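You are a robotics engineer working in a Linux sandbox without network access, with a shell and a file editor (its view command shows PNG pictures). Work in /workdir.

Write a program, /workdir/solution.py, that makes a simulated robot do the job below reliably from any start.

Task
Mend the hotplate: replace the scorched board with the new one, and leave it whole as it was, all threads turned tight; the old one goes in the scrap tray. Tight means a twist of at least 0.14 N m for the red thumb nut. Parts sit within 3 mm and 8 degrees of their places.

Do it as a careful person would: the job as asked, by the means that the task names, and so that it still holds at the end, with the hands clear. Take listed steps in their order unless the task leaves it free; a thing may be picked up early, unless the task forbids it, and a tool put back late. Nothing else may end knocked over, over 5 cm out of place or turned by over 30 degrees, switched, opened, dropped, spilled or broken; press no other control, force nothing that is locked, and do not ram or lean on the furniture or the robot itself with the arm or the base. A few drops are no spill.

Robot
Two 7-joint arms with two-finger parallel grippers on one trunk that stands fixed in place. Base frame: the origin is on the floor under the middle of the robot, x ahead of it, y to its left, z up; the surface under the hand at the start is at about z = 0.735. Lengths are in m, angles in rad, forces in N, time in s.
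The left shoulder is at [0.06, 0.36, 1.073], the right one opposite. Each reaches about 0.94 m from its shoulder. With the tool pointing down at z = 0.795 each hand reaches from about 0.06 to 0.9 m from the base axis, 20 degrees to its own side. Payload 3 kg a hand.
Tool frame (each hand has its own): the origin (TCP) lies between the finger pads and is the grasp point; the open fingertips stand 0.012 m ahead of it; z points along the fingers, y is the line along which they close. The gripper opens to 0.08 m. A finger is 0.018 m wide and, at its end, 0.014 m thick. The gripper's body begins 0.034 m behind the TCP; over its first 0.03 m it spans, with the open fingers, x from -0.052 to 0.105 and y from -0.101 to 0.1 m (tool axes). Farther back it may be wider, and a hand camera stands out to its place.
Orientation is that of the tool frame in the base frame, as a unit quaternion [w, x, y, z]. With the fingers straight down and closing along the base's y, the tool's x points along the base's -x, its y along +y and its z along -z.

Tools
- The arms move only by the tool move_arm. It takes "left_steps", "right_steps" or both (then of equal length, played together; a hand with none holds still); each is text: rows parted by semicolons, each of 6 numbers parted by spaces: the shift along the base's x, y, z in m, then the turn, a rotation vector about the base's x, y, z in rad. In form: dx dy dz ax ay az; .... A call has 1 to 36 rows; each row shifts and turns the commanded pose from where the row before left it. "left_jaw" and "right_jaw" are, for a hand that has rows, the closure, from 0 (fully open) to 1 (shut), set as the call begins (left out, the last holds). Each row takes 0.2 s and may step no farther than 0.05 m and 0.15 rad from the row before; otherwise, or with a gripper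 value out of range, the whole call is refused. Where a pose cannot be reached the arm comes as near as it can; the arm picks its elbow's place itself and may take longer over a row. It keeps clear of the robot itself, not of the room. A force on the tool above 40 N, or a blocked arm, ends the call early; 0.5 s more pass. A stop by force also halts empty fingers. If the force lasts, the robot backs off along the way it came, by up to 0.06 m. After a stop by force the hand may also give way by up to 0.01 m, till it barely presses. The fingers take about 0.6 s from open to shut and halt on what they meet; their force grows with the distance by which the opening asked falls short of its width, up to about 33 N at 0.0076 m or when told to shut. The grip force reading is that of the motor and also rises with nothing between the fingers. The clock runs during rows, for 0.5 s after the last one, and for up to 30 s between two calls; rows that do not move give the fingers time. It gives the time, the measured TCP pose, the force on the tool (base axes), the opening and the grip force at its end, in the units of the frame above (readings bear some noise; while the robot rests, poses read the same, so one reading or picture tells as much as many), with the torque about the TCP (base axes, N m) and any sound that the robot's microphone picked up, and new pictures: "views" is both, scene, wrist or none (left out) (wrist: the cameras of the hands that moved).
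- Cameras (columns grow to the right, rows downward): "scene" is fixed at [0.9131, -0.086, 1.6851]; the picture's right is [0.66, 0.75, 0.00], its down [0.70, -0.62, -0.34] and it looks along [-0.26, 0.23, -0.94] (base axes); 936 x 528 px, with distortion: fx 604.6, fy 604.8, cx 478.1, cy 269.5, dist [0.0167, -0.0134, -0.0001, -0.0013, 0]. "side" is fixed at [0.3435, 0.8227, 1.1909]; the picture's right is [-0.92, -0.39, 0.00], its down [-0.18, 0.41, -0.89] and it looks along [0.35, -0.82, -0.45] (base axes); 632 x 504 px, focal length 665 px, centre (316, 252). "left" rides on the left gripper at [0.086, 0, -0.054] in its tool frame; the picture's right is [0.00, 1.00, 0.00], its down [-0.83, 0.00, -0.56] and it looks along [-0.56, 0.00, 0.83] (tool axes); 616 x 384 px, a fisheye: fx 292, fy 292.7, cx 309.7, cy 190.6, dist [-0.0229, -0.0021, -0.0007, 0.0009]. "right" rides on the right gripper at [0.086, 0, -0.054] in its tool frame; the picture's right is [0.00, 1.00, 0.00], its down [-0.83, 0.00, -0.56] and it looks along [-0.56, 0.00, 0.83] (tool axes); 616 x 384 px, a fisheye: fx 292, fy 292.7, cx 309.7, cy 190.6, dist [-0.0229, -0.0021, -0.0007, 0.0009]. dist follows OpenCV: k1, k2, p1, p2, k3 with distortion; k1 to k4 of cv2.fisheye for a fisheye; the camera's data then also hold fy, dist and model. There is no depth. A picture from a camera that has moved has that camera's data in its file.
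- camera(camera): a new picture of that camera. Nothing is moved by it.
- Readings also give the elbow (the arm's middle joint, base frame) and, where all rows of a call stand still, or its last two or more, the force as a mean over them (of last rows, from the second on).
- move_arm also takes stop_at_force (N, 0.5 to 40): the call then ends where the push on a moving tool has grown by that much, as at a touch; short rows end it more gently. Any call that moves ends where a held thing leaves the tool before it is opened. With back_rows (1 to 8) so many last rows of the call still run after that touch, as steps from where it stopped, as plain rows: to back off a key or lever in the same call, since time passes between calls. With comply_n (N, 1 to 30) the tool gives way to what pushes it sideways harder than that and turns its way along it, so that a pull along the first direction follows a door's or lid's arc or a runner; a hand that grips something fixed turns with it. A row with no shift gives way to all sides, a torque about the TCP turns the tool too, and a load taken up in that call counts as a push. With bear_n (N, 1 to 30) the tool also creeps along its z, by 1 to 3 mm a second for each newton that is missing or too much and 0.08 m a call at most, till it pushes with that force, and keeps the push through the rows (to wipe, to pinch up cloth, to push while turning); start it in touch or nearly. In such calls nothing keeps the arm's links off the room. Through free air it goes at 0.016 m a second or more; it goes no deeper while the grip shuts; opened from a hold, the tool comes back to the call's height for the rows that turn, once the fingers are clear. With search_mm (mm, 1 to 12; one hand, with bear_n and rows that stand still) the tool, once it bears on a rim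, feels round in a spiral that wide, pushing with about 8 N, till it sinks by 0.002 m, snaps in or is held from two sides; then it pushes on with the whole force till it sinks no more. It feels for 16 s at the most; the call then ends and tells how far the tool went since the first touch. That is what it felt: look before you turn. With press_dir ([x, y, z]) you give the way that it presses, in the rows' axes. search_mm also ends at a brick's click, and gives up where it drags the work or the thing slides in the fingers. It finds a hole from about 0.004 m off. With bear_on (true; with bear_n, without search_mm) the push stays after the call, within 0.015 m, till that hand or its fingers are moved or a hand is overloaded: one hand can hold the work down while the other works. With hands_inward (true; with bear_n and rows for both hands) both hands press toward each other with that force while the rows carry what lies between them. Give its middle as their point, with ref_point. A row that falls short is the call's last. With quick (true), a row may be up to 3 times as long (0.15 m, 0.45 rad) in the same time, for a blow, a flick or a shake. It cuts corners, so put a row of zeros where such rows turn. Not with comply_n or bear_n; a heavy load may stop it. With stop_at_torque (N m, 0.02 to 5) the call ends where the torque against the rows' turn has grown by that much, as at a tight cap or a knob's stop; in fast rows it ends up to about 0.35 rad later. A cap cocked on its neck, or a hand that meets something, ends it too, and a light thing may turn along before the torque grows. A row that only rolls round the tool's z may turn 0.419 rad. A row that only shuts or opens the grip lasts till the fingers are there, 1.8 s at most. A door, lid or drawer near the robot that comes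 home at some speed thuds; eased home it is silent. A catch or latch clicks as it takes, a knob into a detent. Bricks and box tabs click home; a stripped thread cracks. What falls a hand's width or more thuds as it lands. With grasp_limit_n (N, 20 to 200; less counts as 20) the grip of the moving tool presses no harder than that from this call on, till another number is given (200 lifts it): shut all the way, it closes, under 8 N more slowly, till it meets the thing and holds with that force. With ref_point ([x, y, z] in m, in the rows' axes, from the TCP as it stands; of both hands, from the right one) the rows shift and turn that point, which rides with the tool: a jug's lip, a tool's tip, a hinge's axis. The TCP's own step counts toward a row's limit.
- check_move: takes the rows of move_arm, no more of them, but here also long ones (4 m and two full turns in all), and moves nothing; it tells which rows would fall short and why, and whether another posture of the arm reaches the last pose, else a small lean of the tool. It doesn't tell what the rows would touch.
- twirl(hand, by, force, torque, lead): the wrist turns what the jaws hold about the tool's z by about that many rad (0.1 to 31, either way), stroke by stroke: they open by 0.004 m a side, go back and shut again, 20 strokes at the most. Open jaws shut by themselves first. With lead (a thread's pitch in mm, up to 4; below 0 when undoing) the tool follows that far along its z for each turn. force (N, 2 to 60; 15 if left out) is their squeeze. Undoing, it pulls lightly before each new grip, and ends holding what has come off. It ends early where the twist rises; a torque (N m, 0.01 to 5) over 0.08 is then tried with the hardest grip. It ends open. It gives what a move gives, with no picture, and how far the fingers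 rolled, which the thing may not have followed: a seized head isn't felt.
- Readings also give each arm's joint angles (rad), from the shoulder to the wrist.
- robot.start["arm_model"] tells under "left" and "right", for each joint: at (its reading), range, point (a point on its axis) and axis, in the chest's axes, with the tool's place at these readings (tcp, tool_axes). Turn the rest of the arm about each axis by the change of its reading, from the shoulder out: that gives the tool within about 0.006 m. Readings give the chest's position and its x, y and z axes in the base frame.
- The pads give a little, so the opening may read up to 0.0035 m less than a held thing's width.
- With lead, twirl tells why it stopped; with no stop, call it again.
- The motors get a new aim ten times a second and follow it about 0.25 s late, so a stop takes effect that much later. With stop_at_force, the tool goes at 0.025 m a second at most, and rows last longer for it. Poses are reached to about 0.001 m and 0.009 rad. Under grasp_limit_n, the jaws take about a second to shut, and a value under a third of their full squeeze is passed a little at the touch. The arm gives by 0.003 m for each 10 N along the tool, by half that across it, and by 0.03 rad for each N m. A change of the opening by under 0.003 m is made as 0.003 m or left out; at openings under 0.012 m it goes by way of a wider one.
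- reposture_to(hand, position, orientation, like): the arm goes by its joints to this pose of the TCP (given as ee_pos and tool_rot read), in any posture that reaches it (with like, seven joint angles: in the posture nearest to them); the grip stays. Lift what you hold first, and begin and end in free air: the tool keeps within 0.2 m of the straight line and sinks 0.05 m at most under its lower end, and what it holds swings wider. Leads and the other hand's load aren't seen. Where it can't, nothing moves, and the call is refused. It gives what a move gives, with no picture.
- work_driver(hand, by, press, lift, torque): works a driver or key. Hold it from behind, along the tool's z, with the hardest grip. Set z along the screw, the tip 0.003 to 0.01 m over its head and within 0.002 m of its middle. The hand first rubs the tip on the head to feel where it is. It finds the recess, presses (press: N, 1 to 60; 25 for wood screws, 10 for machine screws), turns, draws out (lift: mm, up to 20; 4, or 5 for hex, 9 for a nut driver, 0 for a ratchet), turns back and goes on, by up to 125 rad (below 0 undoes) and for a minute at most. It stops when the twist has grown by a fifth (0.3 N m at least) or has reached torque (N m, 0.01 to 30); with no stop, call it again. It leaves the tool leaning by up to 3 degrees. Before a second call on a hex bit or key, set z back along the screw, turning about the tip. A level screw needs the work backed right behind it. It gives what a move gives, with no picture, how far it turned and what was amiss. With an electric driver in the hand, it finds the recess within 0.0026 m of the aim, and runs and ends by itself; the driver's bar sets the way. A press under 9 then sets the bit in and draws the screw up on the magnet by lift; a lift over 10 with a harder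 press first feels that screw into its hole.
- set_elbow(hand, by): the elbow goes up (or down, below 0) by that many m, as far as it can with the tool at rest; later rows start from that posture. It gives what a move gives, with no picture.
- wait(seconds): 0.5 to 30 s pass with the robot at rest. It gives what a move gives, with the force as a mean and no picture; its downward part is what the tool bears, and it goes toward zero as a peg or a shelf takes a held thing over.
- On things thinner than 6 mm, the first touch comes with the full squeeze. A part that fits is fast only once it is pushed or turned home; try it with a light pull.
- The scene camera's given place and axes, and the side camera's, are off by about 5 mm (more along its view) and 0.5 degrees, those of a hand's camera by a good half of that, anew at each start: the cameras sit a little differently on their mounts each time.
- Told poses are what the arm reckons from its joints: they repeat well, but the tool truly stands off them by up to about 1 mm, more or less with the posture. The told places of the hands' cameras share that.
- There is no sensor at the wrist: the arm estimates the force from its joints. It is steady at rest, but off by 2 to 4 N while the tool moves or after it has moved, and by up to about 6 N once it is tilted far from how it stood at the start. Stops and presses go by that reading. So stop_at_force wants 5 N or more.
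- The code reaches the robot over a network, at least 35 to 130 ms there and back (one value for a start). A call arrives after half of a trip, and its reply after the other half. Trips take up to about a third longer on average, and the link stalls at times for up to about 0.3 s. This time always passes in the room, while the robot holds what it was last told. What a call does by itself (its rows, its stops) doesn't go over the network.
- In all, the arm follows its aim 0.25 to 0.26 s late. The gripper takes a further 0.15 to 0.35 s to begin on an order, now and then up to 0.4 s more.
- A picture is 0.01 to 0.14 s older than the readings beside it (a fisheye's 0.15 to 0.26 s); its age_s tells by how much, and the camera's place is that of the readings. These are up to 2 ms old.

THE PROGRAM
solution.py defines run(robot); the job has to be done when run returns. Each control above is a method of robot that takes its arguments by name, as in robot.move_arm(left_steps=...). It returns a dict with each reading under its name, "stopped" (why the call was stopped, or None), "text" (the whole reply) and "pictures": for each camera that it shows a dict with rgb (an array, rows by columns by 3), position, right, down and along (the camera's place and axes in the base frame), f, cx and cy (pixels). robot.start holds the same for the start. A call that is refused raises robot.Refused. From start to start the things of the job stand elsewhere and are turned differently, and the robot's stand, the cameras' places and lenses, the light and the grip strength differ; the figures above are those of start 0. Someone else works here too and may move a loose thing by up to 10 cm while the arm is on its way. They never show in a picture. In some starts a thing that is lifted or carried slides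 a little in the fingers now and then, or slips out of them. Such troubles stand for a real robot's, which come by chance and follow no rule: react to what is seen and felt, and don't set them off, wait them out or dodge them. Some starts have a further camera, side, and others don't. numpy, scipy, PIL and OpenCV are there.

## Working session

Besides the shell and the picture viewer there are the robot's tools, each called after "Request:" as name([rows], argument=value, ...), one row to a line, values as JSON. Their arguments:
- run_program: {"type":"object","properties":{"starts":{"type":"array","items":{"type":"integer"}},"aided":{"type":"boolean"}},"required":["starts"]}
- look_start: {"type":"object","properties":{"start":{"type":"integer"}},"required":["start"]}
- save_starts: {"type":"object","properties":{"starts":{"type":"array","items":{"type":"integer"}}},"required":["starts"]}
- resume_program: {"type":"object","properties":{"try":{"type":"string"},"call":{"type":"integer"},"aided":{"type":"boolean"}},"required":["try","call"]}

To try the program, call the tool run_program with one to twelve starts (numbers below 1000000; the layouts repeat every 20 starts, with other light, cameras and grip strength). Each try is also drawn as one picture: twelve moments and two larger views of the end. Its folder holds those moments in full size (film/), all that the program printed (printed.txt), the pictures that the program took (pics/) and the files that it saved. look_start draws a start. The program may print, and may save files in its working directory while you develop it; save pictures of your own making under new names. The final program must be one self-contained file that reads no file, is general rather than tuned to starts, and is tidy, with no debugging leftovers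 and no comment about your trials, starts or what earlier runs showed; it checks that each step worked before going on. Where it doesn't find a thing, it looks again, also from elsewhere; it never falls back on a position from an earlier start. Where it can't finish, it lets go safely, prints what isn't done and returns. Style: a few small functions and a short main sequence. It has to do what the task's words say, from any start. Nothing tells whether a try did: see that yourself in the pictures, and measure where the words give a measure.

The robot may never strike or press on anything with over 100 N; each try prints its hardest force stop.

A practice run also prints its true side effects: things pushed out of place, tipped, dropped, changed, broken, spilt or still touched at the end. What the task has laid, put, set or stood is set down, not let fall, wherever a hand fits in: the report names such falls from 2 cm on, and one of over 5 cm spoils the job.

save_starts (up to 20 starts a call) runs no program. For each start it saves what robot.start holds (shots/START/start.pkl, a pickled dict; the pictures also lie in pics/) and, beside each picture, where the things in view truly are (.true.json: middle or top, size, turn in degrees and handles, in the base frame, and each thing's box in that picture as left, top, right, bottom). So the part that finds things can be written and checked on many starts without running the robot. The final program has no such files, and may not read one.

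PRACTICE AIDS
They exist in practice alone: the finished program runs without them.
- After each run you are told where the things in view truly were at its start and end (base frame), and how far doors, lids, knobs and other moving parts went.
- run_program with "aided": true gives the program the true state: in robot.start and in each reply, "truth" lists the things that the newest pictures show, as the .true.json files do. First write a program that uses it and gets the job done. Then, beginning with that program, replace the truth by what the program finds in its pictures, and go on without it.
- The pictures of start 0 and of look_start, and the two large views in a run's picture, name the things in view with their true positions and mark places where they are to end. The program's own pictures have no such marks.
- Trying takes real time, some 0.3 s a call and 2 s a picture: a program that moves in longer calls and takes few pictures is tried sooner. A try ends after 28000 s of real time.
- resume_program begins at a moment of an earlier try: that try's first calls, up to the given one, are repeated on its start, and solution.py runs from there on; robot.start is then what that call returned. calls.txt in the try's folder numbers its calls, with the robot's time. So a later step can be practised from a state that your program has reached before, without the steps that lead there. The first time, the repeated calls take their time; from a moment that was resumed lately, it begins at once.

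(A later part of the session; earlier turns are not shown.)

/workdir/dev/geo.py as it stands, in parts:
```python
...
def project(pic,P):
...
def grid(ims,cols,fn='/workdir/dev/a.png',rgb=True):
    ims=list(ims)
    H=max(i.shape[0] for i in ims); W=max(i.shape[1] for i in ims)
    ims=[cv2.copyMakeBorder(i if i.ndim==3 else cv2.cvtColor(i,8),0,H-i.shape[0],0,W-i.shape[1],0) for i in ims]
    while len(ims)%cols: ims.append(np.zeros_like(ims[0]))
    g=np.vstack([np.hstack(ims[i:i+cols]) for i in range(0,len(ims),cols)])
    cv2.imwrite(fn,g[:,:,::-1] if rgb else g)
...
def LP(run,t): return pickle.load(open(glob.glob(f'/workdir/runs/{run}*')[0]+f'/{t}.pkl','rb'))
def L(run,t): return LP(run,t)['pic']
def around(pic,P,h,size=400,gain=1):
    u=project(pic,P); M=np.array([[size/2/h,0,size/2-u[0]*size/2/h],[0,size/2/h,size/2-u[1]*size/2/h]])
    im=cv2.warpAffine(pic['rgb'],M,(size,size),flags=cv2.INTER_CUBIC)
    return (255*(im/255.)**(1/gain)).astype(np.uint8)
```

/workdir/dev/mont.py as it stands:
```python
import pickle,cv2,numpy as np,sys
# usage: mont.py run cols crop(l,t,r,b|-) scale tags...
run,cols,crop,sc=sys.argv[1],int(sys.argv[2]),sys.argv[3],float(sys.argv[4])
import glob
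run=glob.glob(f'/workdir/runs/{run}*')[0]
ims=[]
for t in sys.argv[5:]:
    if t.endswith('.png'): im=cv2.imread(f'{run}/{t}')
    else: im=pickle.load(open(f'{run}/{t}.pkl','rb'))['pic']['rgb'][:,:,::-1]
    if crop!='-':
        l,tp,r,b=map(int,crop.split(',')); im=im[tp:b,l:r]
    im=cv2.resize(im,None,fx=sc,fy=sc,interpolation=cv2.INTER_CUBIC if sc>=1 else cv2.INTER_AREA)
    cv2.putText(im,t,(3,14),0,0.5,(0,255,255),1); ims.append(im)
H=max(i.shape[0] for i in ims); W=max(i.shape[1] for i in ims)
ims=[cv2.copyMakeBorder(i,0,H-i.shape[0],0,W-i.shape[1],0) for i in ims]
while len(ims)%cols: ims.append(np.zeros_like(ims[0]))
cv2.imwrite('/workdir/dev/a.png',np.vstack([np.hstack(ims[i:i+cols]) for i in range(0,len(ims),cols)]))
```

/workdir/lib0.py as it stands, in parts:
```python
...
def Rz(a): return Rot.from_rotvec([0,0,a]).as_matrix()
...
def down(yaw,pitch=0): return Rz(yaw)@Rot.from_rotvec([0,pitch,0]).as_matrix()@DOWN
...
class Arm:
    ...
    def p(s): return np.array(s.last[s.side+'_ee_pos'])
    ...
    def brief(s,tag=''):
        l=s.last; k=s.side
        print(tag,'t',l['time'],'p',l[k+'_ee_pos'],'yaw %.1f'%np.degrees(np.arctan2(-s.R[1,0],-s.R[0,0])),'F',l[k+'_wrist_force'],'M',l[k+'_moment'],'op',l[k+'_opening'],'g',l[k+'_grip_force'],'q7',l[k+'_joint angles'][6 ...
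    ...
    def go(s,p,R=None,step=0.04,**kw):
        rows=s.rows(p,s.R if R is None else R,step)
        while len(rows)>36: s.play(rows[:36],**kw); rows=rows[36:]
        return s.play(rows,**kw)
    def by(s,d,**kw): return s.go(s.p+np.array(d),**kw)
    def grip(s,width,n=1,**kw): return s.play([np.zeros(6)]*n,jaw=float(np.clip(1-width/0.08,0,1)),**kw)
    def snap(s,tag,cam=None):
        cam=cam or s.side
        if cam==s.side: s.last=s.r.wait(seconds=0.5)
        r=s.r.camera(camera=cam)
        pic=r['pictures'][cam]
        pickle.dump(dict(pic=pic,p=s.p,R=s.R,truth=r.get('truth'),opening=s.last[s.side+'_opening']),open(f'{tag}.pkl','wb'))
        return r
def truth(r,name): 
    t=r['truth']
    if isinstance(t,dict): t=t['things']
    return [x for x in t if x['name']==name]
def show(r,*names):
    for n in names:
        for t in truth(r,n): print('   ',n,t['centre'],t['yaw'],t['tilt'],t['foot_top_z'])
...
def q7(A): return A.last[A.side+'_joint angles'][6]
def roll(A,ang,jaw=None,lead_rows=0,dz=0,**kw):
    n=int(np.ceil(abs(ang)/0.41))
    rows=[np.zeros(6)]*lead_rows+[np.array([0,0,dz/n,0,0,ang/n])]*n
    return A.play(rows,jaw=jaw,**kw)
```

View /workdir/dev/a.png

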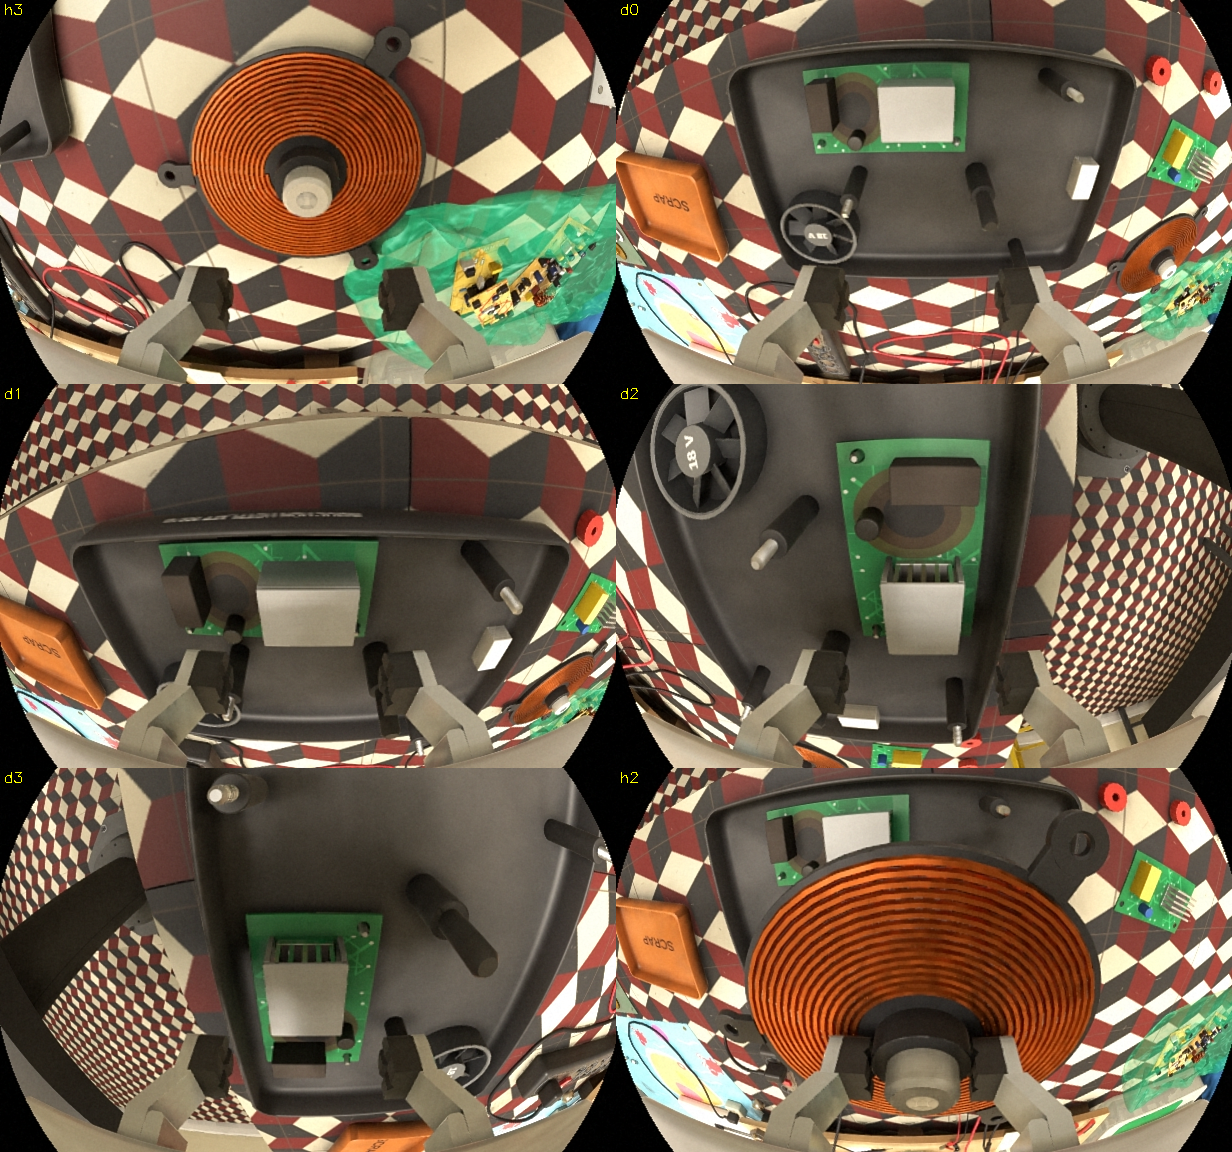

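```bash
cd /workdir; tail -n 2 runs/006*/calls.txt; cat > solution.py <<'E'
import sys,time; sys.path.insert(0,'/workdir')
from lib0 import *
def run(robot):
    A=Arm(robot,'left'); log=open('log.txt','w'); sys.stdout=log
    r=A.snap('k0')
    h=truth(r,'hotplate')[0]; yaw=np.radians(h['yaw']+90); H=np.array(h['centre'][:2])
    s=np.array(truth(r,'heat sensor')[0]['centre'])
    d=np.array(truth(robot.camera(camera='scene'),'air duct')[0]['centre'])
    def setdown(p,name,w):
        A.go(np.r_[p[:2],A.p[2]]); A.go(np.r_[p[:2],p[2]+0.012]); A.by([0,0,-0.02],stop_at_force=5,step=0.002); A.brief('set '+name); A.grip(w,2); A.by([0,0,0.05]); show(A.snap(name+'_t'),name)
    A.go(np.r_[s[:2],0.803],down(yaw)); A.grip(0); A.by([0,0,0.04]); A.brief('sensor'); A.snap('s1')
    setdown([0.60,0.45,0.749],'heat sensor',0.055)
    A.by([0,0,0.04]); A.go(np.r_[s[:2],0.85]); A.snap('c0'); A.go(np.r_[s[:2],0.81]); A.snap('c1'); A.go(np.r_[s[:2],0.7915]); A.grip(0); A.snap('c2'); A.by([0,0,0.04]); A.snap('c3')
    setdown([0.74,0.27,0.756],'heating coil',0.042)
    A.by([0,0,0.05]); A.go(np.r_[d[:2],0.85]); A.go(np.r_[d[:2],0.81],down(yaw+np.pi/2)); A.snap('d0')
    A.go(np.r_[d[:2],0.767],stop_at_force=6); A.brief('duct'); A.snap('d1'); A.grip(0); A.brief('duct'); A.snap('d2')
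    A.by([0,0,0.025],stop_at_force=8); A.brief('up'); show(A.snap('d3'),'air duct','scorched board'); A.by([0,0,0.04]); A.snap('d4')
    setdown([0.68,0.43,0.757],'air duct',0.036)
    A.by([0,0,0.04]); A.go(np.r_[d[:2],0.85]); A.go(np.r_[d[:2],0.80]); A.snap('b0')
    A.go(np.r_[d[:2],0.766],stop_at_force=6); A.brief('board'); A.grip(0); A.brief('board'); A.snap('b1')
    A.by([0,0,0.02],stop_at_force=10); A.brief('up'); show(A.snap('b2'),'hotplate','scorched board'); A.by([0,0,0.045]); A.snap('b3')
    t=np.array(truth(robot.camera(camera='scene'),'scrap tray')[0]['centre'])
    A.go(np.r_[t[:2]+[0,0.02],0.83]); A.snap('b4')
    setdown([t[0],t[1]+0.02,0.762],'scorched board',0.04)
    A.by([0,0,0.04])
    b=H+Rz(yaw)[:2,:2]@[-0.03,-0.03]
    for i,(dy,pitch,z,off) in enumerate([(np.pi/2,0,0.82,(0,0.03)),(0.7,0,0.82,(0,0)),(0,0,0.82,(0.02,0)),(0,0.4,0.86,(0,0)),(0,-0.3,0.84,(0.05,0)),(0,0,0.92,(0.04,0)),(-0.8,0,0.82,(0,0)),(-np.pi/2,0,0.82,(0,-0.02))]):
        A.go(np.r_[b+off,z],down(yaw+dy,pitch)); A.snap(f'e{i}')
    nb=truth(robot.camera(camera='scene'),'new board')[0]; ny=np.radians(nb['yaw']+90); c=np.array(nb['centre'][:2])+Rz(ny)[:2,:2]@[-0.004,0.02]
    for i,(dy,z) in enumerate([(-np.pi/2,0.80),(0,0.79),(np.pi/2,0.82),(np.pi/2,0.785)]):
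        if i==0: A.go(np.r_[c,0.86])
        A.go(np.r_[c,z],down(ny+dy)); A.snap(f'n{i}')
    A.go(np.r_[c,0.758],stop_at_force=6); A.grip(0); A.brief('new'); A.by([0,0,0.08]); A.snap('n4')
    A.go(np.r_[d[:2],0.84],down(yaw+np.pi/2)); A.go(np.r_[d[:2],0.79]); A.snap('n5'); A.brief('over')
    A.go(np.r_[d[:2],0.76],stop_at_force=6); A.brief('in'); show(A.snap('n6'),'new board','hotplate')
    A.by([0,0,-0.006],stop_at_force=15); A.brief('push'); show(A.snap('n7'),'new board','hotplate')
    A.grip(0.036,2); A.by([0,0,0.04]); show(A.snap('n8'),'new board','hotplate')
    log.flush()
E
```

```text
179 339.4 s wait
180 339.5 s camera
```

Request:
resume_program(try="005_start1", call=113, aided=true)

```text
start 1: the program ran to its end; ended at 416 s after 144 calls; force stops 0; side effects: none; picture: runs/007_start1/film.png
truly, at the start (base frame, m): hotplate middle [0.597, 0.086, 0.766], turned -96.0 degrees; new board middle [0.603, 0.334, 0.745], turned -106.0 degrees; air duct middle [0.544, 0.081, 0.756], turned -96.0 degrees; heating coil middle [0.599, 0.105, 0.78], turned -96.0 degrees; heat sensor middle [0.6, 0.116, 0.796], turned -96.0 degrees; red thumb nut middle [0.592, 0.034, 0.784], turned -96.0 degrees; red thumb nut middle [0.675, 0.15, 0.784], turned -96.0 degrees; red thumb nut middle [0.533, 0.164, 0.784], turned -96.0 degrees; scorched board middle [0.546, 0.061, 0.753], turned -96.0 degrees; scrap top [0.597, -0.194, 0.739], turned -107.0 degrees; scrap tray middle [0.597, -0.194, 0.746], turned -107.0 degrees; soldering gun plug middle [0.768, -0.075, 0.773], turned -99.0 degrees; power strip switch middle [0.799, -0.08, 0.765], turned to 12.0 degrees (shut -12.0, open 12.0); timer knob middle [0.565, -0.426, 0.747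], turned -90.0 degrees; white gear middle [0.645, -0.425, 0.745], turned -90.0 degrees; soldering gun cord middle [0.829, -0.071, 0.758]
truly, at the end (base frame, m): hotplate middle [0.596, 0.086, 0.766], turned -96.0 degrees; new board middle [0.546, 0.062, 0.758], turned -96.0 degrees; air duct middle [0.681, 0.43, 0.746], turned -97.0 degrees; heating coil middle [0.739, 0.259, 0.744], turned -96.0 degrees; heat sensor middle [0.601, 0.448, 0.741], turned -96.0 degrees; red thumb nut middle [0.52, 0.42, 0.741], turned 82.0 degrees; red thumb nut middle [0.52, 0.34, 0.741], turned 75.0 degrees; red thumb nut middle [0.52, 0.26, 0.741], turned 81.0 degrees; scorched board middle [0.566, -0.032, 0.77], turned -97.0 degrees; scrap top [0.597, -0.194, 0.739], turned -107.0 degrees; soldering gun plug middle [0.768, -0.075, 0.773], turned -99.0 degrees; scrap tray middle [0.597, -0.194, 0.746], turned -107.0 degrees; power strip switch middle [0.799, -0.08, 0.765], turned to 12.0 degrees (shut -12.0, open 12.0); soldering gun cord middle [0.829, -0.071, 0.758]; power strip middle [0.847, -0.087, 0.748], turned -99.0 degrees; red multimeter probe middle [0.92, 0.065, 0.739], turned 70.0 degrees
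truly, parts that move: power strip switch turns from -12 (shut) to 12 (open) degrees: 12 at the start, 12 to 12 on the way, 12 at the end; long nose pliers handle turns from 0 (shut) to 32 (open) degrees: 0 at the start, 0 to 0 on the way, 0 at the end
```

```bash
cd /workdir; cut -c1-200 runs/007*/log.txt; python3 dev/mont.py 007 3 100,0,520,384 1 d0 d3 b0 b2 e0 e2 n3 n5 n8
```

```text
sensor t 280.4 p [0.5995, 0.1162, 0.8419] yaw -5.8 F [-0.6, -0.6, -0.6] M [0.01, -0.08, -0.03] op 0.023 g 44.9 q7 0.349 | None | ['heard: pop']
set heat sensor t 287.5 p [0.6004, 0.4487, 0.7484] yaw -6.0 F [0.1, -0.1, 1.0] M [0.0, 0.06, 0.05] op 0.023 g 45.3 q7 -0.295 | stopped in row 9 (left hand): the force on the tool changed by as much as
    heat sensor [0.601, 0.448, 0.741] -96.0 0 [0.735, 0.748]
set heating coil t 308.6 p [0.7395, 0.2705, 0.7547] yaw -5.8 F [-0.1, 0.2, -1.2] M [0.04, -0.02, 0.07] op 0.0337 g 44.8 q7 0.047 | stopped in row 10 (left hand): the force on the tool changed by as mu
    heating coil [0.739, 0.259, 0.744] -96.0 0 [0.735, 0.753]
duct t 321.1 p [0.5435, 0.081, 0.7725] yaw 83.8 F [1.1, 0.0, 0.4] M [-0.01, -0.02, -0.01] op 0.0415 g 0.1 q7 1.852 | stopped in row 2 (left hand): the force on the tool changed by as much as was asked
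duct t 323.9 p [0.5435, 0.0808, 0.7724] yaw 83.8 F [0.2, -0.5, 1.0] M [0.05, 0.03, 0.02] op 0.0309 g 45.2 q7 1.845 | None | []
up t 326.5 p [0.5442, 0.0813, 0.7974] yaw 83.8 F [0.5, 0.4, -0.6] M [-0.05, 0.04, 0.05] op 0.0309 g 45.3 q7 1.855 | None | []
    air duct [0.544, 0.081, 0.781] -96.0 0 [0.77, 0.791]
    scorched board [0.546, 0.061, 0.753] -96.0 0 [0.743, 0.763]
set air duct t 334.9 p [0.6804, 0.4298, 0.7625] yaw 83.8 F [0.8, -0.9, 1.1] M [0.12, 0.12, 0.04] op 0.0309 g 45.3 q7 1.152 | stopped in row 6 (left hand): the force on the tool changed by as much as w
    air duct [0.681, 0.43, 0.746] -97.0 0 [0.735, 0.756]
board t 345.6 p [0.5444, 0.0815, 0.7662] yaw 83.8 F [-0.3, 0.5, 1.4] M [0.01, -0.04, 0.08] op 0.0359 g 0.0 q7 1.85 | None | []
board t 346.5 p [0.5443, 0.0815, 0.7663] yaw 83.8 F [-0.6, 0.6, 1.1] M [0.07, -0.02, 0.13] op 0.0233 g 45.0 q7 1.852 | None | []
up t 349.0 p [0.5439, 0.0812, 0.7856] yaw 83.8 F [0.1, 0.4, -0.5] M [0.09, -0.03, -0.06] op 0.0233 g 45.0 q7 1.861 | None | []
    hotplate [0.596, 0.086, 0.766] -96.0 0 [0.735, 0.797]
    scorched board [0.546, 0.061, 0.772] -96.0 0 [0.762, 0.782]
set scorched board t 358.8 p [0.5633, -0.0133, 0.811] yaw 83.7 F [0.6, -0.5, 0.4] M [0.04, 0.14, -0.03] op 0.0231 g 44.8 q7 1.932 | None | []
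    scorched board [0.566, -0.032, 0.77] -96.0 10 [0.751, 0.789]
new t 401.3 p [0.605, 0.354, 0.7581] yaw 74.2 F [-0.1, -1.1, 1.8] M [0.09, -0.03, 0.02] op 0.0231 g 44.6 q7 0.995 | None | []
over t 407.3 p [0.5446, 0.081, 0.7899] yaw 83.8 F [-0.2, -0.1, -0.3] M [0.08, -0.08, 0.02] op 0.0231 g 44.7 q7 1.744 | None | []
in t 408.9 p [0.5448, 0.081, 0.7763] yaw 83.8 F [0.0, 0.7, -1.7] M [-0.04, -0.04, 0.02] op 0.0231 g 45.5 q7 1.733 | stopped in row 1 (left hand): the force on the tool changed by as much as was asked;
    new board [0.547, 0.06, 0.764] -96.0 2 [0.752, 0.776]
    hotplate [0.596, 0.086, 0.766] -96.0 0 [0.735, 0.797]
push t 410.8 p [0.5443, 0.0812, 0.7738] yaw 83.8 F [-1.9, 1.5, 5.9] M [-0.25, -0.08, 0.08] op 0.0231 g 44.9 q7 1.719 | None | []
    new board [0.546, 0.06, 0.762] -96.0 3 [0.749, 0.774]
    hotplate [0.596, 0.086, 0.766] -96.0 0 [0.735, 0.797]
    new board [0.546, 0.062, 0.758] -96.0 7 [0.742, 0.774]
    hotplate [0.596, 0.086, 0.766] -96.0 0 [0.735, 0.797]
```

View /workdir/dev/a.png

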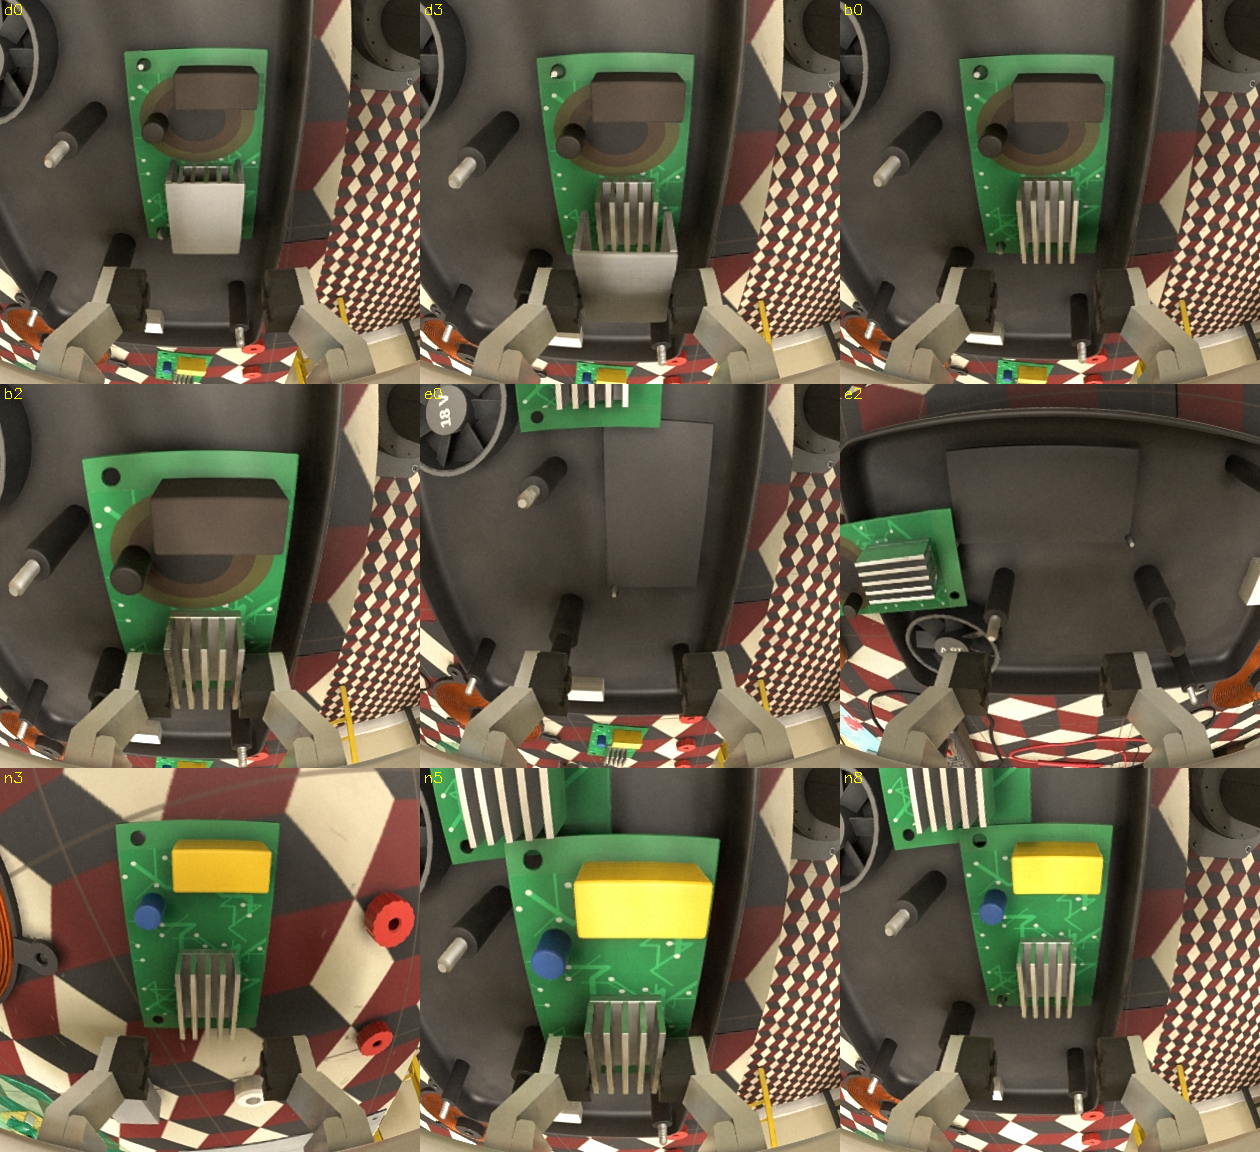

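```bash
cd /workdir
cat > dev/cal.py <<'E'
from geo import *
from scipy.optimize import least_squares
from scipy.spatial.transform import Rotation as Rot
def axes(pic): return np.array([pic['right'],pic['down'],pic['along']]).T
def fixed(pic,x):
    A=axes(pic); u,_,v=np.linalg.svd(A); A=u@v
    B=A@Rot.from_rotvec(x[3:6]).as_matrix(); q=dict(pic)
    q['position']=pic['position']+A@x[:3]; q['right'],q['down'],q['along']=B.T; return q
def rays(pic,uv):
    uv=np.asarray(uv,float); x=(uv[...,0]-pic['cx'])/pic['f']; y=(uv[...,1]-pic['cy'])/pic['fy']; k=pic['dist']
    rd=np.hypot(x,y)+1e-12; t=rd.copy()
    for _ in range(6): t=rd/(1+k[0]*t**2+k[1]*t**4+k[2]*t**6+k[3]*t**8)
    return np.stack([x/rd*np.sin(t),y/rd*np.sin(t),np.cos(t)],-1)@axes(pic).T
def onplane(pic,uv,z):
    d=rays(pic,uv); return pic['position']+d*((z-pic['position'][2])/d[...,2])[...,None]
def tracks(a,b,c,half,res=0.0008,z=0.735):
    g=[];m=[]
    X,Y=np.meshgrid(np.arange(-half,half,res)+c[0],np.arange(-half,half,res)+c[1]); P=np.stack([X,Y,0*X+z],-1)
    for p in (a,b):
        uv=project(p,P).astype(np.float32)
        im=cv2.remap(cv2.cvtColor(p['rgb'],cv2.COLOR_RGB2GRAY),uv[...,0],uv[...,1],cv2.INTER_CUBIC).astype(np.float32)
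        im=np.log(im+20); im=cv2.GaussianBlur(im,(0,0),1.2); im-=cv2.GaussianBlur(im,(0,0),25)
        g.append(np.clip(128+im*110,0,255).astype(np.uint8))
        d=P-p['position']; m.append((uv[...,1]>12)&(uv[...,1]<255)&(np.abs(uv[...,0]-308)<250)&(np.linalg.norm(d,axis=-1)<-2.0*d[...,2]))
    pts=cv2.goodFeaturesToTrack(g[0],200,0.03,8,mask=(m[0]&m[1]).astype(np.uint8),blockSize=7)
    if pts is None: return np.zeros((0,2)),np.zeros((0,2))
    q,st,e=cv2.calcOpticalFlowPyrLK(g[0],g[1],pts,None,winSize=(19,19),maxLevel=2)
    ok=(st[:,0]>0)&(e[:,0]<9)
    f=lambda u:np.c_[u[ok,0]*res+c-half,np.full(ok.sum(),z)]
    return project(a,f(pts)),project(b,f(q))
def calibrate(pics,verbose=True,zs=0.002,intr=False):
    x=np.zeros(7+5*intr)
    def fx(p,x):
        q=fixed(p,x)
        if intr: q['f']+=x[7]; q['fy']+=x[8]; q['cx']+=x[9]; q['cy']+=x[10]; q['dist']=q['dist']+[x[11]*.01,0,0,0]
        return q
    for it in range(2):
        F=[fx(p,x) for p in pics]; M=[]
        for i in range(len(pics)):
            for j in range(i):
                c=(onplane(F[i],[308,130],0.735)+onplane(F[j],[308,130],0.735))[:2]/2
                ua,ub=tracks(F[i],F[j],c,0.22,z=0.735+x[6])
                if len(ua)>5: M.append((i,j,ua,ub))
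        def res(x):
            F=[fx(p,x) for p in pics]
            return np.concatenate([(onplane(F[i],ua,0.735+x[6])-onplane(F[j],ub,0.735+x[6]))[:,:2].ravel()/0.0004 for i,j,ua,ub in M]+[[x[6]/zs]])
        for fs in ((5,1) if it==0 else (1,)): s=least_squares(res,x,loss='cauchy',f_scale=fs,x_scale=np.r_[[1e-3]*7,[1]*5*intr]); x=s.x
        if verbose: print(len(M),len(s.fun)//2,'med mm %.3f'%(np.median(np.abs(s.fun))*0.4),np.round(x[:7]*1000,2),np.round(x[7:],2))
    return x
if __name__=='__main__':
    for t in ['v0','v1','v3','v4']:
        d=LP('002',t); p=d['pic']; print(np.round(d['R'].T@(p['position']-d['p']),4),np.round(d['R'].T@axes(p),3).T.tolist())
    calibrate([L('002',t) for t in ['v0','v1','v2','v3','v4']])
    calibrate([L('007',t) for t in ['n0','n1','n2','n3']],zs=1e-5)
    P=[L('007',t) for t in ['n0','n1','n2','e1','e3','e4','e5','e6','e7']]
    calibrate(P); calibrate(P,intr=True)
E
cd dev; time python3 cal.py
```

```text
[ 0.0858 -0.0001 -0.0539] [[0.0, 1.0, 0.0], [-0.827, 0.0, -0.562], [-0.562, 0.0, 0.827]]
[ 0.0865 -0.0006 -0.0539] [[0.002, 1.0, 0.001], [-0.826, 0.003, -0.564], [-0.564, 0.0, 0.826]]
[ 0.0855  0.0003 -0.0542] [[0.002, 1.0, 0.001], [-0.828, 0.002, -0.561], [-0.561, 0.0, 0.828]]
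[ 0.0856 -0.0003 -0.0542] [[0.001, 1.0, 0.0], [-0.827, 0.001, -0.563], [-0.563, 0.001, 0.827]]
8 227 med mm 2.203 [ -0.23  15.22   4.95  -6.88  14.61 -21.2   35.59] []
9 172 med mm 1.104 [ 2.07 -0.05  2.84 -5.72 -0.06 -0.24 -0.7 ] []
4 97 med mm 0.290 [ -5.42   1.83   2.65  -5.1   47.45 -71.22  -0.  ] []
4 95 med mm 0.280 [ -0.19   2.01   2.89  -2.94  12.01 -15.15  -0.  ] []
13 221 med mm 2.194 [ 0.97  2.56  3.68  1.06  4.34 -2.89 -0.08] []
14 232 med mm 1.995 [ 1.28  2.28  3.33 -0.88  3.49 -2.95 -0.11] []
13 221 med mm 1.678 [ -0.74   2.31  -3.37 -25.95  90.79   6.26   2.27] [15.23 17.93 23.41  6.77 -5.72]
14 213 med mm 1.586 [ -0.87   4.24  -4.14 -23.47  86.3    6.34   3.71] [11.38 16.36 21.76  8.08 -3.48]
real	0m17.924s
user	0m15.454s
sys	0m3.199s
```

```bash
cd /workdir/dev; python3 -c "
from cal import *
ims=[]
for t in ['v0','v1','v2','v3','v4']:
    ims.append(top(L('002',t),0.42,0.82,-0.1,0.35,0.735,0.0012))
a,b=ims[0],ims[2]
ims.append(np.dstack([a[...,1],b[...,1],b[...,1]]))
grid(ims,3)"
```

```text
(no output)
```

View /workdir/dev/a.png

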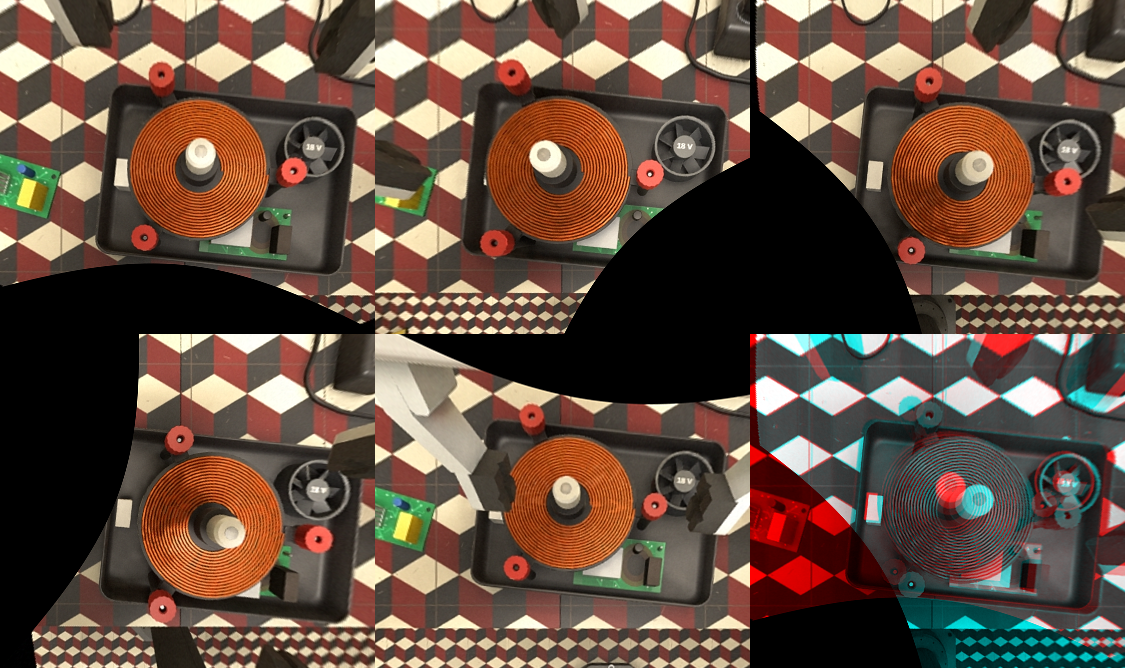

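```bash
cd /workdir/dev; python3 - <<'E'
s=open('cal.py').read()
s=s.replace("""&(np.linalg.norm(d,axis=-1)<-2.0*d[...,2]))""","""&(np.linalg.norm(d,axis=-1)<-2.4*d[...,2])&(X>0.475))
        for C,hx,hy,h in BOX:
            for t in (0,0.5,1):
                Q=P-d*(t*h/-d[...,2])[...,None]
                m[-1]&=~((np.abs(Q[...,0]-C[0])<hx)&(np.abs(Q[...,1]-C[1])<hy))""")
s=s.replace("def tracks","BOX=[((0.597,0.086),0.115,0.15,0.03),((0.603,0.334),0.05,0.065,0.02),((0.74,0.27),0.075,0.075,0.01)]\ndef tracks")
s=s.replace("""    ok=(st[:,0]>0)&(e[:,0]<9)""","""    bk,_,_=cv2.calcOpticalFlowPyrLK(g[1],g[0],q,None,winSize=(19,19),maxLevel=2)
    ok=(st[:,0]>0)&(e[:,0]<14)&(np.linalg.norm(bk-pts,axis=2)[:,0]<0.3)""")
s=s[:s.index("if __name__")]+'''if __name__=='__main__':
    calibrate([L('002',t) for t in ['v0','v1','v2','v3','v4','nb0']])
    P=[L('007',t) for t in ['n0','n1','n2','n3','e1','e3','e4','e5','e6','e7','heat sensor_t','air duct_t','heating coil_t']]
    calibrate(P); calibrate(P,intr=True)
'''
open('cal.py','w').write(s)
E
time python3 cal.py
```

```text
3 28 med mm 0.148 [ 1.25  2.41  3.65 -1.55  3.83 -3.83  0.5 ] []
3 30 med mm 0.156 [ 1.31  2.19  3.71 -1.98  3.67 -3.32  0.39] []
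12 101 med mm 0.273 [ 1.48  2.07  3.6   0.41  1.28 -1.5  -0.96] []
11 104 med mm 0.300 [ 1.5   2.36  3.3   0.45  1.16 -1.67 -0.69] []
12 101 med mm 0.235 [ 1.44  2.09  2.87  1.22 10.4  -2.32 -0.64] [ 0.61  0.78  2.37 -0.51 -0.07]
13 115 med mm 0.201 [ 1.37  2.3   2.69  1.37  9.95 -1.9  -0.52] [ 0.65  0.62  2.25 -0.39 -0.06]
real	0m49.854s
user	0m41.953s
sys	0m9.243s
```

```bash
cd /workdir/dev; cat > rect.py <<'E'
from cal import *
X1=np.array([1.4,2.2,3.55,-0.5,2.6,-2.5])*1e-3
def Rz(a): return Rot.from_rotvec([0,0,a]).as_matrix()
def rect(run,t,c,yaw,z,hx,hy,res,gain=1,off=(0,0),tick=0.01):
    pic=fixed(L(run,t),X1)
    X,Y=np.meshgrid(np.arange(-hx,hx,res)+off[0],np.arange(hy,-hy,-res)+off[1])
    P=np.stack([X,Y,0*X],-1)@Rz(np.radians(yaw)).T+[c[0],c[1],z]
    uv=project(pic,P).astype(np.float32); im=cv2.remap(pic['rgb'],uv[...,0],uv[...,1],cv2.INTER_CUBIC)
    im=(255*(im/255.)**(1/gain)).astype(np.uint8)
    for a in np.arange(-0.2,0.2,tick):
        for b in np.arange(-0.2,0.2,tick):
            u=int(round((a-off[0]+hx)/res)); v=int(round((hy+off[1]-b)/res))
            cv2.circle(im,(u,v),2 if abs(a)+abs(b)<1e-6 else 1,(0,255,255) if abs(a)>1e-6 and abs(b)>1e-6 else (255,0,255),-1)
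    cv2.putText(im,f'{t} z={z}',(3,14),0,0.5,(255,255,0),1)
    return im
if __name__=='__main__':
    r=0.0002
    grid([rect('007','n3',(0.603,0.334),-106,0.7366,0.06,0.035,r),rect('007','n0',(0.603,0.334),-106,0.755,0.06,0.035,r),
      rect('007','b0',(0.546,0.061),-96,0.7446,0.06,0.035,r,1.3),rect('007','d0',(0.546,0.061),-96,0.7665,0.06,0.035,r,1.3),
      rect('007','e2',(0.546,0.061),-96,0.743,0.06,0.035,r,1.8),rect('007','n1',(0.603,0.334),-106,0.751,0.06,0.035,r)],2)
E
python3 rect.py
```

```text
(no output)
```

View /workdir/dev/a.png

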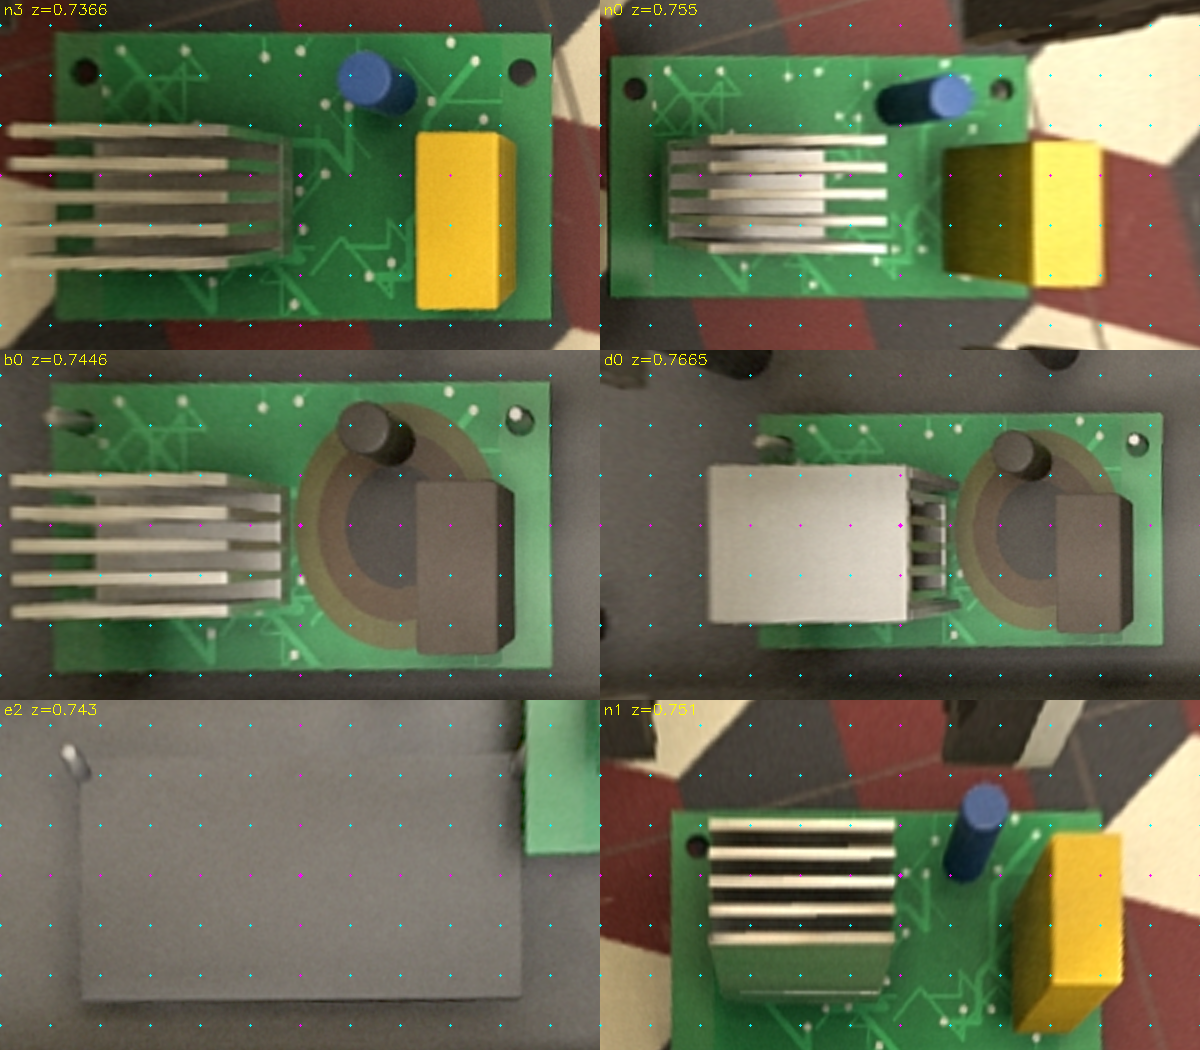

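```bash
cd /workdir/dev; python3 -c "
from rect import *
r=0.00045; H=(0.596,0.086)
a=[rect('007','e5',H,-96,0.760,0.14,0.1,r,1.7),rect('007','heating coil_t',(0.7395,0.2705),-96,0.741,0.14,0.1,r,1.3)]
r=0.00012
b=[rect('007','c0',H,-96,0.778,0.0186,0.0186,r,1.5,off=(-0.071,-0.071),tick=0.005),rect('007','e7',H,-96,0.771,0.0186,0.0186,r,1.5,off=(-0.071,-0.071),tick=0.005),
 rect('007','c0',H,-96,0.789,0.0186,0.0186,r,1.5,off=(-0.03,0),tick=0.005),rect('002','v2',(0.597,0.086),-96,0.790,0.0186,0.0186,r,1.2,off=(-0.071,-0.071),tick=0.005)]
b+=[around(L('007','b2'),[0.591,0.035,0.777],28,310,1.4),around(L('007','heat sensor_t'),[0.6,0.448,0.742],40,310),around(L('002','v2'),[0.6,0.116,0.797],45,310),around(L('007','c2'),[0.6,0.116,0.79],70,310,1.5)]
A=np.hstack(a); B=np.vstack([np.hstack([i[:310,:310] for i in b[:4]]),np.hstack(b[4:])]); cv2.imwrite('a.png',np.vstack([A[:,:1240],B])[:,:,::-1])
"
```

```text
(no output)
```

View /workdir/dev/a.png

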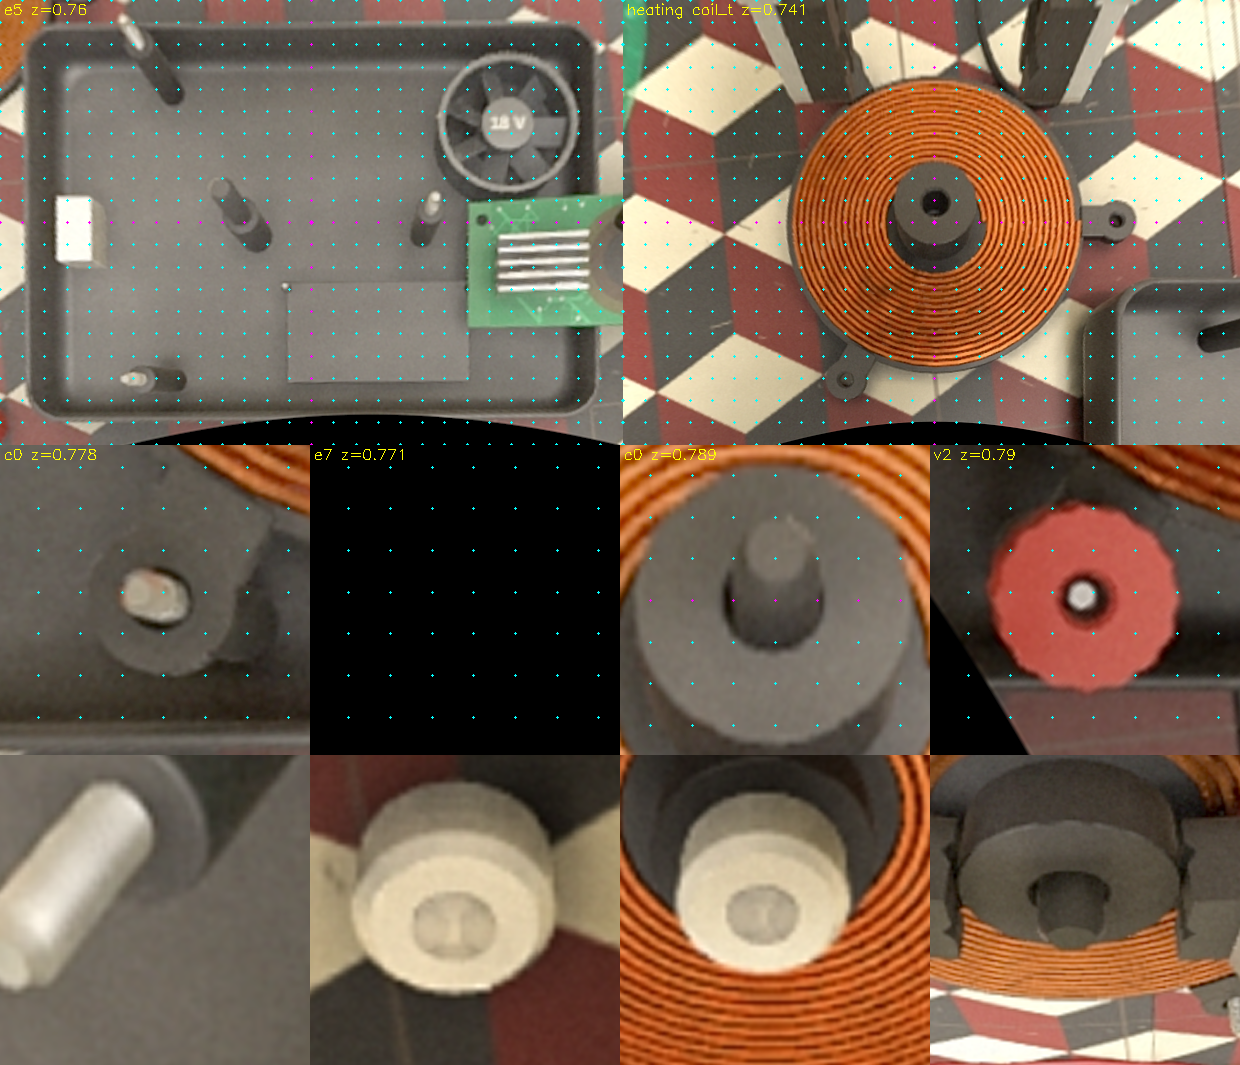

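```bash
cd /workdir
cat > solution.py <<'E'
import sys,time; sys.path.insert(0,'/workdir')
from lib0 import *
def run(robot):
    A=Arm(robot,'left'); log=open('log.txt','w'); sys.stdout=log
    r=A.snap('k0'); yaw=np.radians(-5.8)
    H=np.array([0.5963,0.0863]); loc=lambda x,y:H+Rz(yaw-np.pi/2)[:2,:2]@[x,y]
    s=loc(-0.03,0)
    A.go(np.r_[s,0.803],down(yaw)); A.grip(0); A.brief('sensor'); s=A.p[:2]
    for off in (0.0025,0.0012,0):
        A.go(np.r_[s,0.818]); A.go(np.r_[s+[0,off],0.815]); A.by([0,0,-0.014],stop_at_force=6,step=0.001); A.brief('touch %s'%off)
        A.by([0,0,-0.010],stop_at_force=18,step=0.001); A.brief('push'); show(A.snap('tmp'),'heat sensor')
    A.grip(0.04,2); A.by([0,0,0.04]); show(A.snap('tmp'),'heat sensor','hotplate')
    n=np.array([0.5200,0.2600]); st=loc(-0.071,-0.071)
    A.go(np.r_[n,0.83]); A.go(np.r_[n,0.7495]); A.grip(0); A.brief('nut'); A.by([0,0,0.07]); A.go(np.r_[st,0.82]); A.snap('m0')
    roll(A,1.9-q7(A))
    for off in (0.003,0.002,0.001,0):
        A.go(np.r_[st+[0,off],0.803]); A.by([0,0,-0.01],stop_at_force=5,step=0.001); A.brief('touch %s'%off); show(A.snap('m1'),'red thumb nut'); 
        if off: A.by([0,0,0.005])
    for i in range(9):
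        roll(A,-5.3,jaw=1,lead_rows=4 if i else 0,dz=-0.00067,stop_at_torque=0.2); A.brief('fwd'); st_=A.last['stopped']
        print('     ',[(t['centre'],t['yaw'],t['tilt']) for t in truth(robot.camera(camera='left'),'red thumb nut') if t['centre'][2]>0.77])
        roll(A,1.7-q7(A),jaw=0.6,lead_rows=3)
        if st_ and i>5: break
    for tq in (0.15,0.25,0.4):
        A.last=robot.twirl(hand='left',by=3,force=30,torque=tq,lead=0.8); A.brief('twirl'); print(A.last['stopped'])
        r=robot.camera(camera='left'); show(r,'hotplate'); print('     ',[(t['centre'],t['yaw'],t['tilt']) for t in truth(r,'red thumb nut') if t['centre'][2]>0.77])
    log.flush()
E
```

```text
(no output)
```

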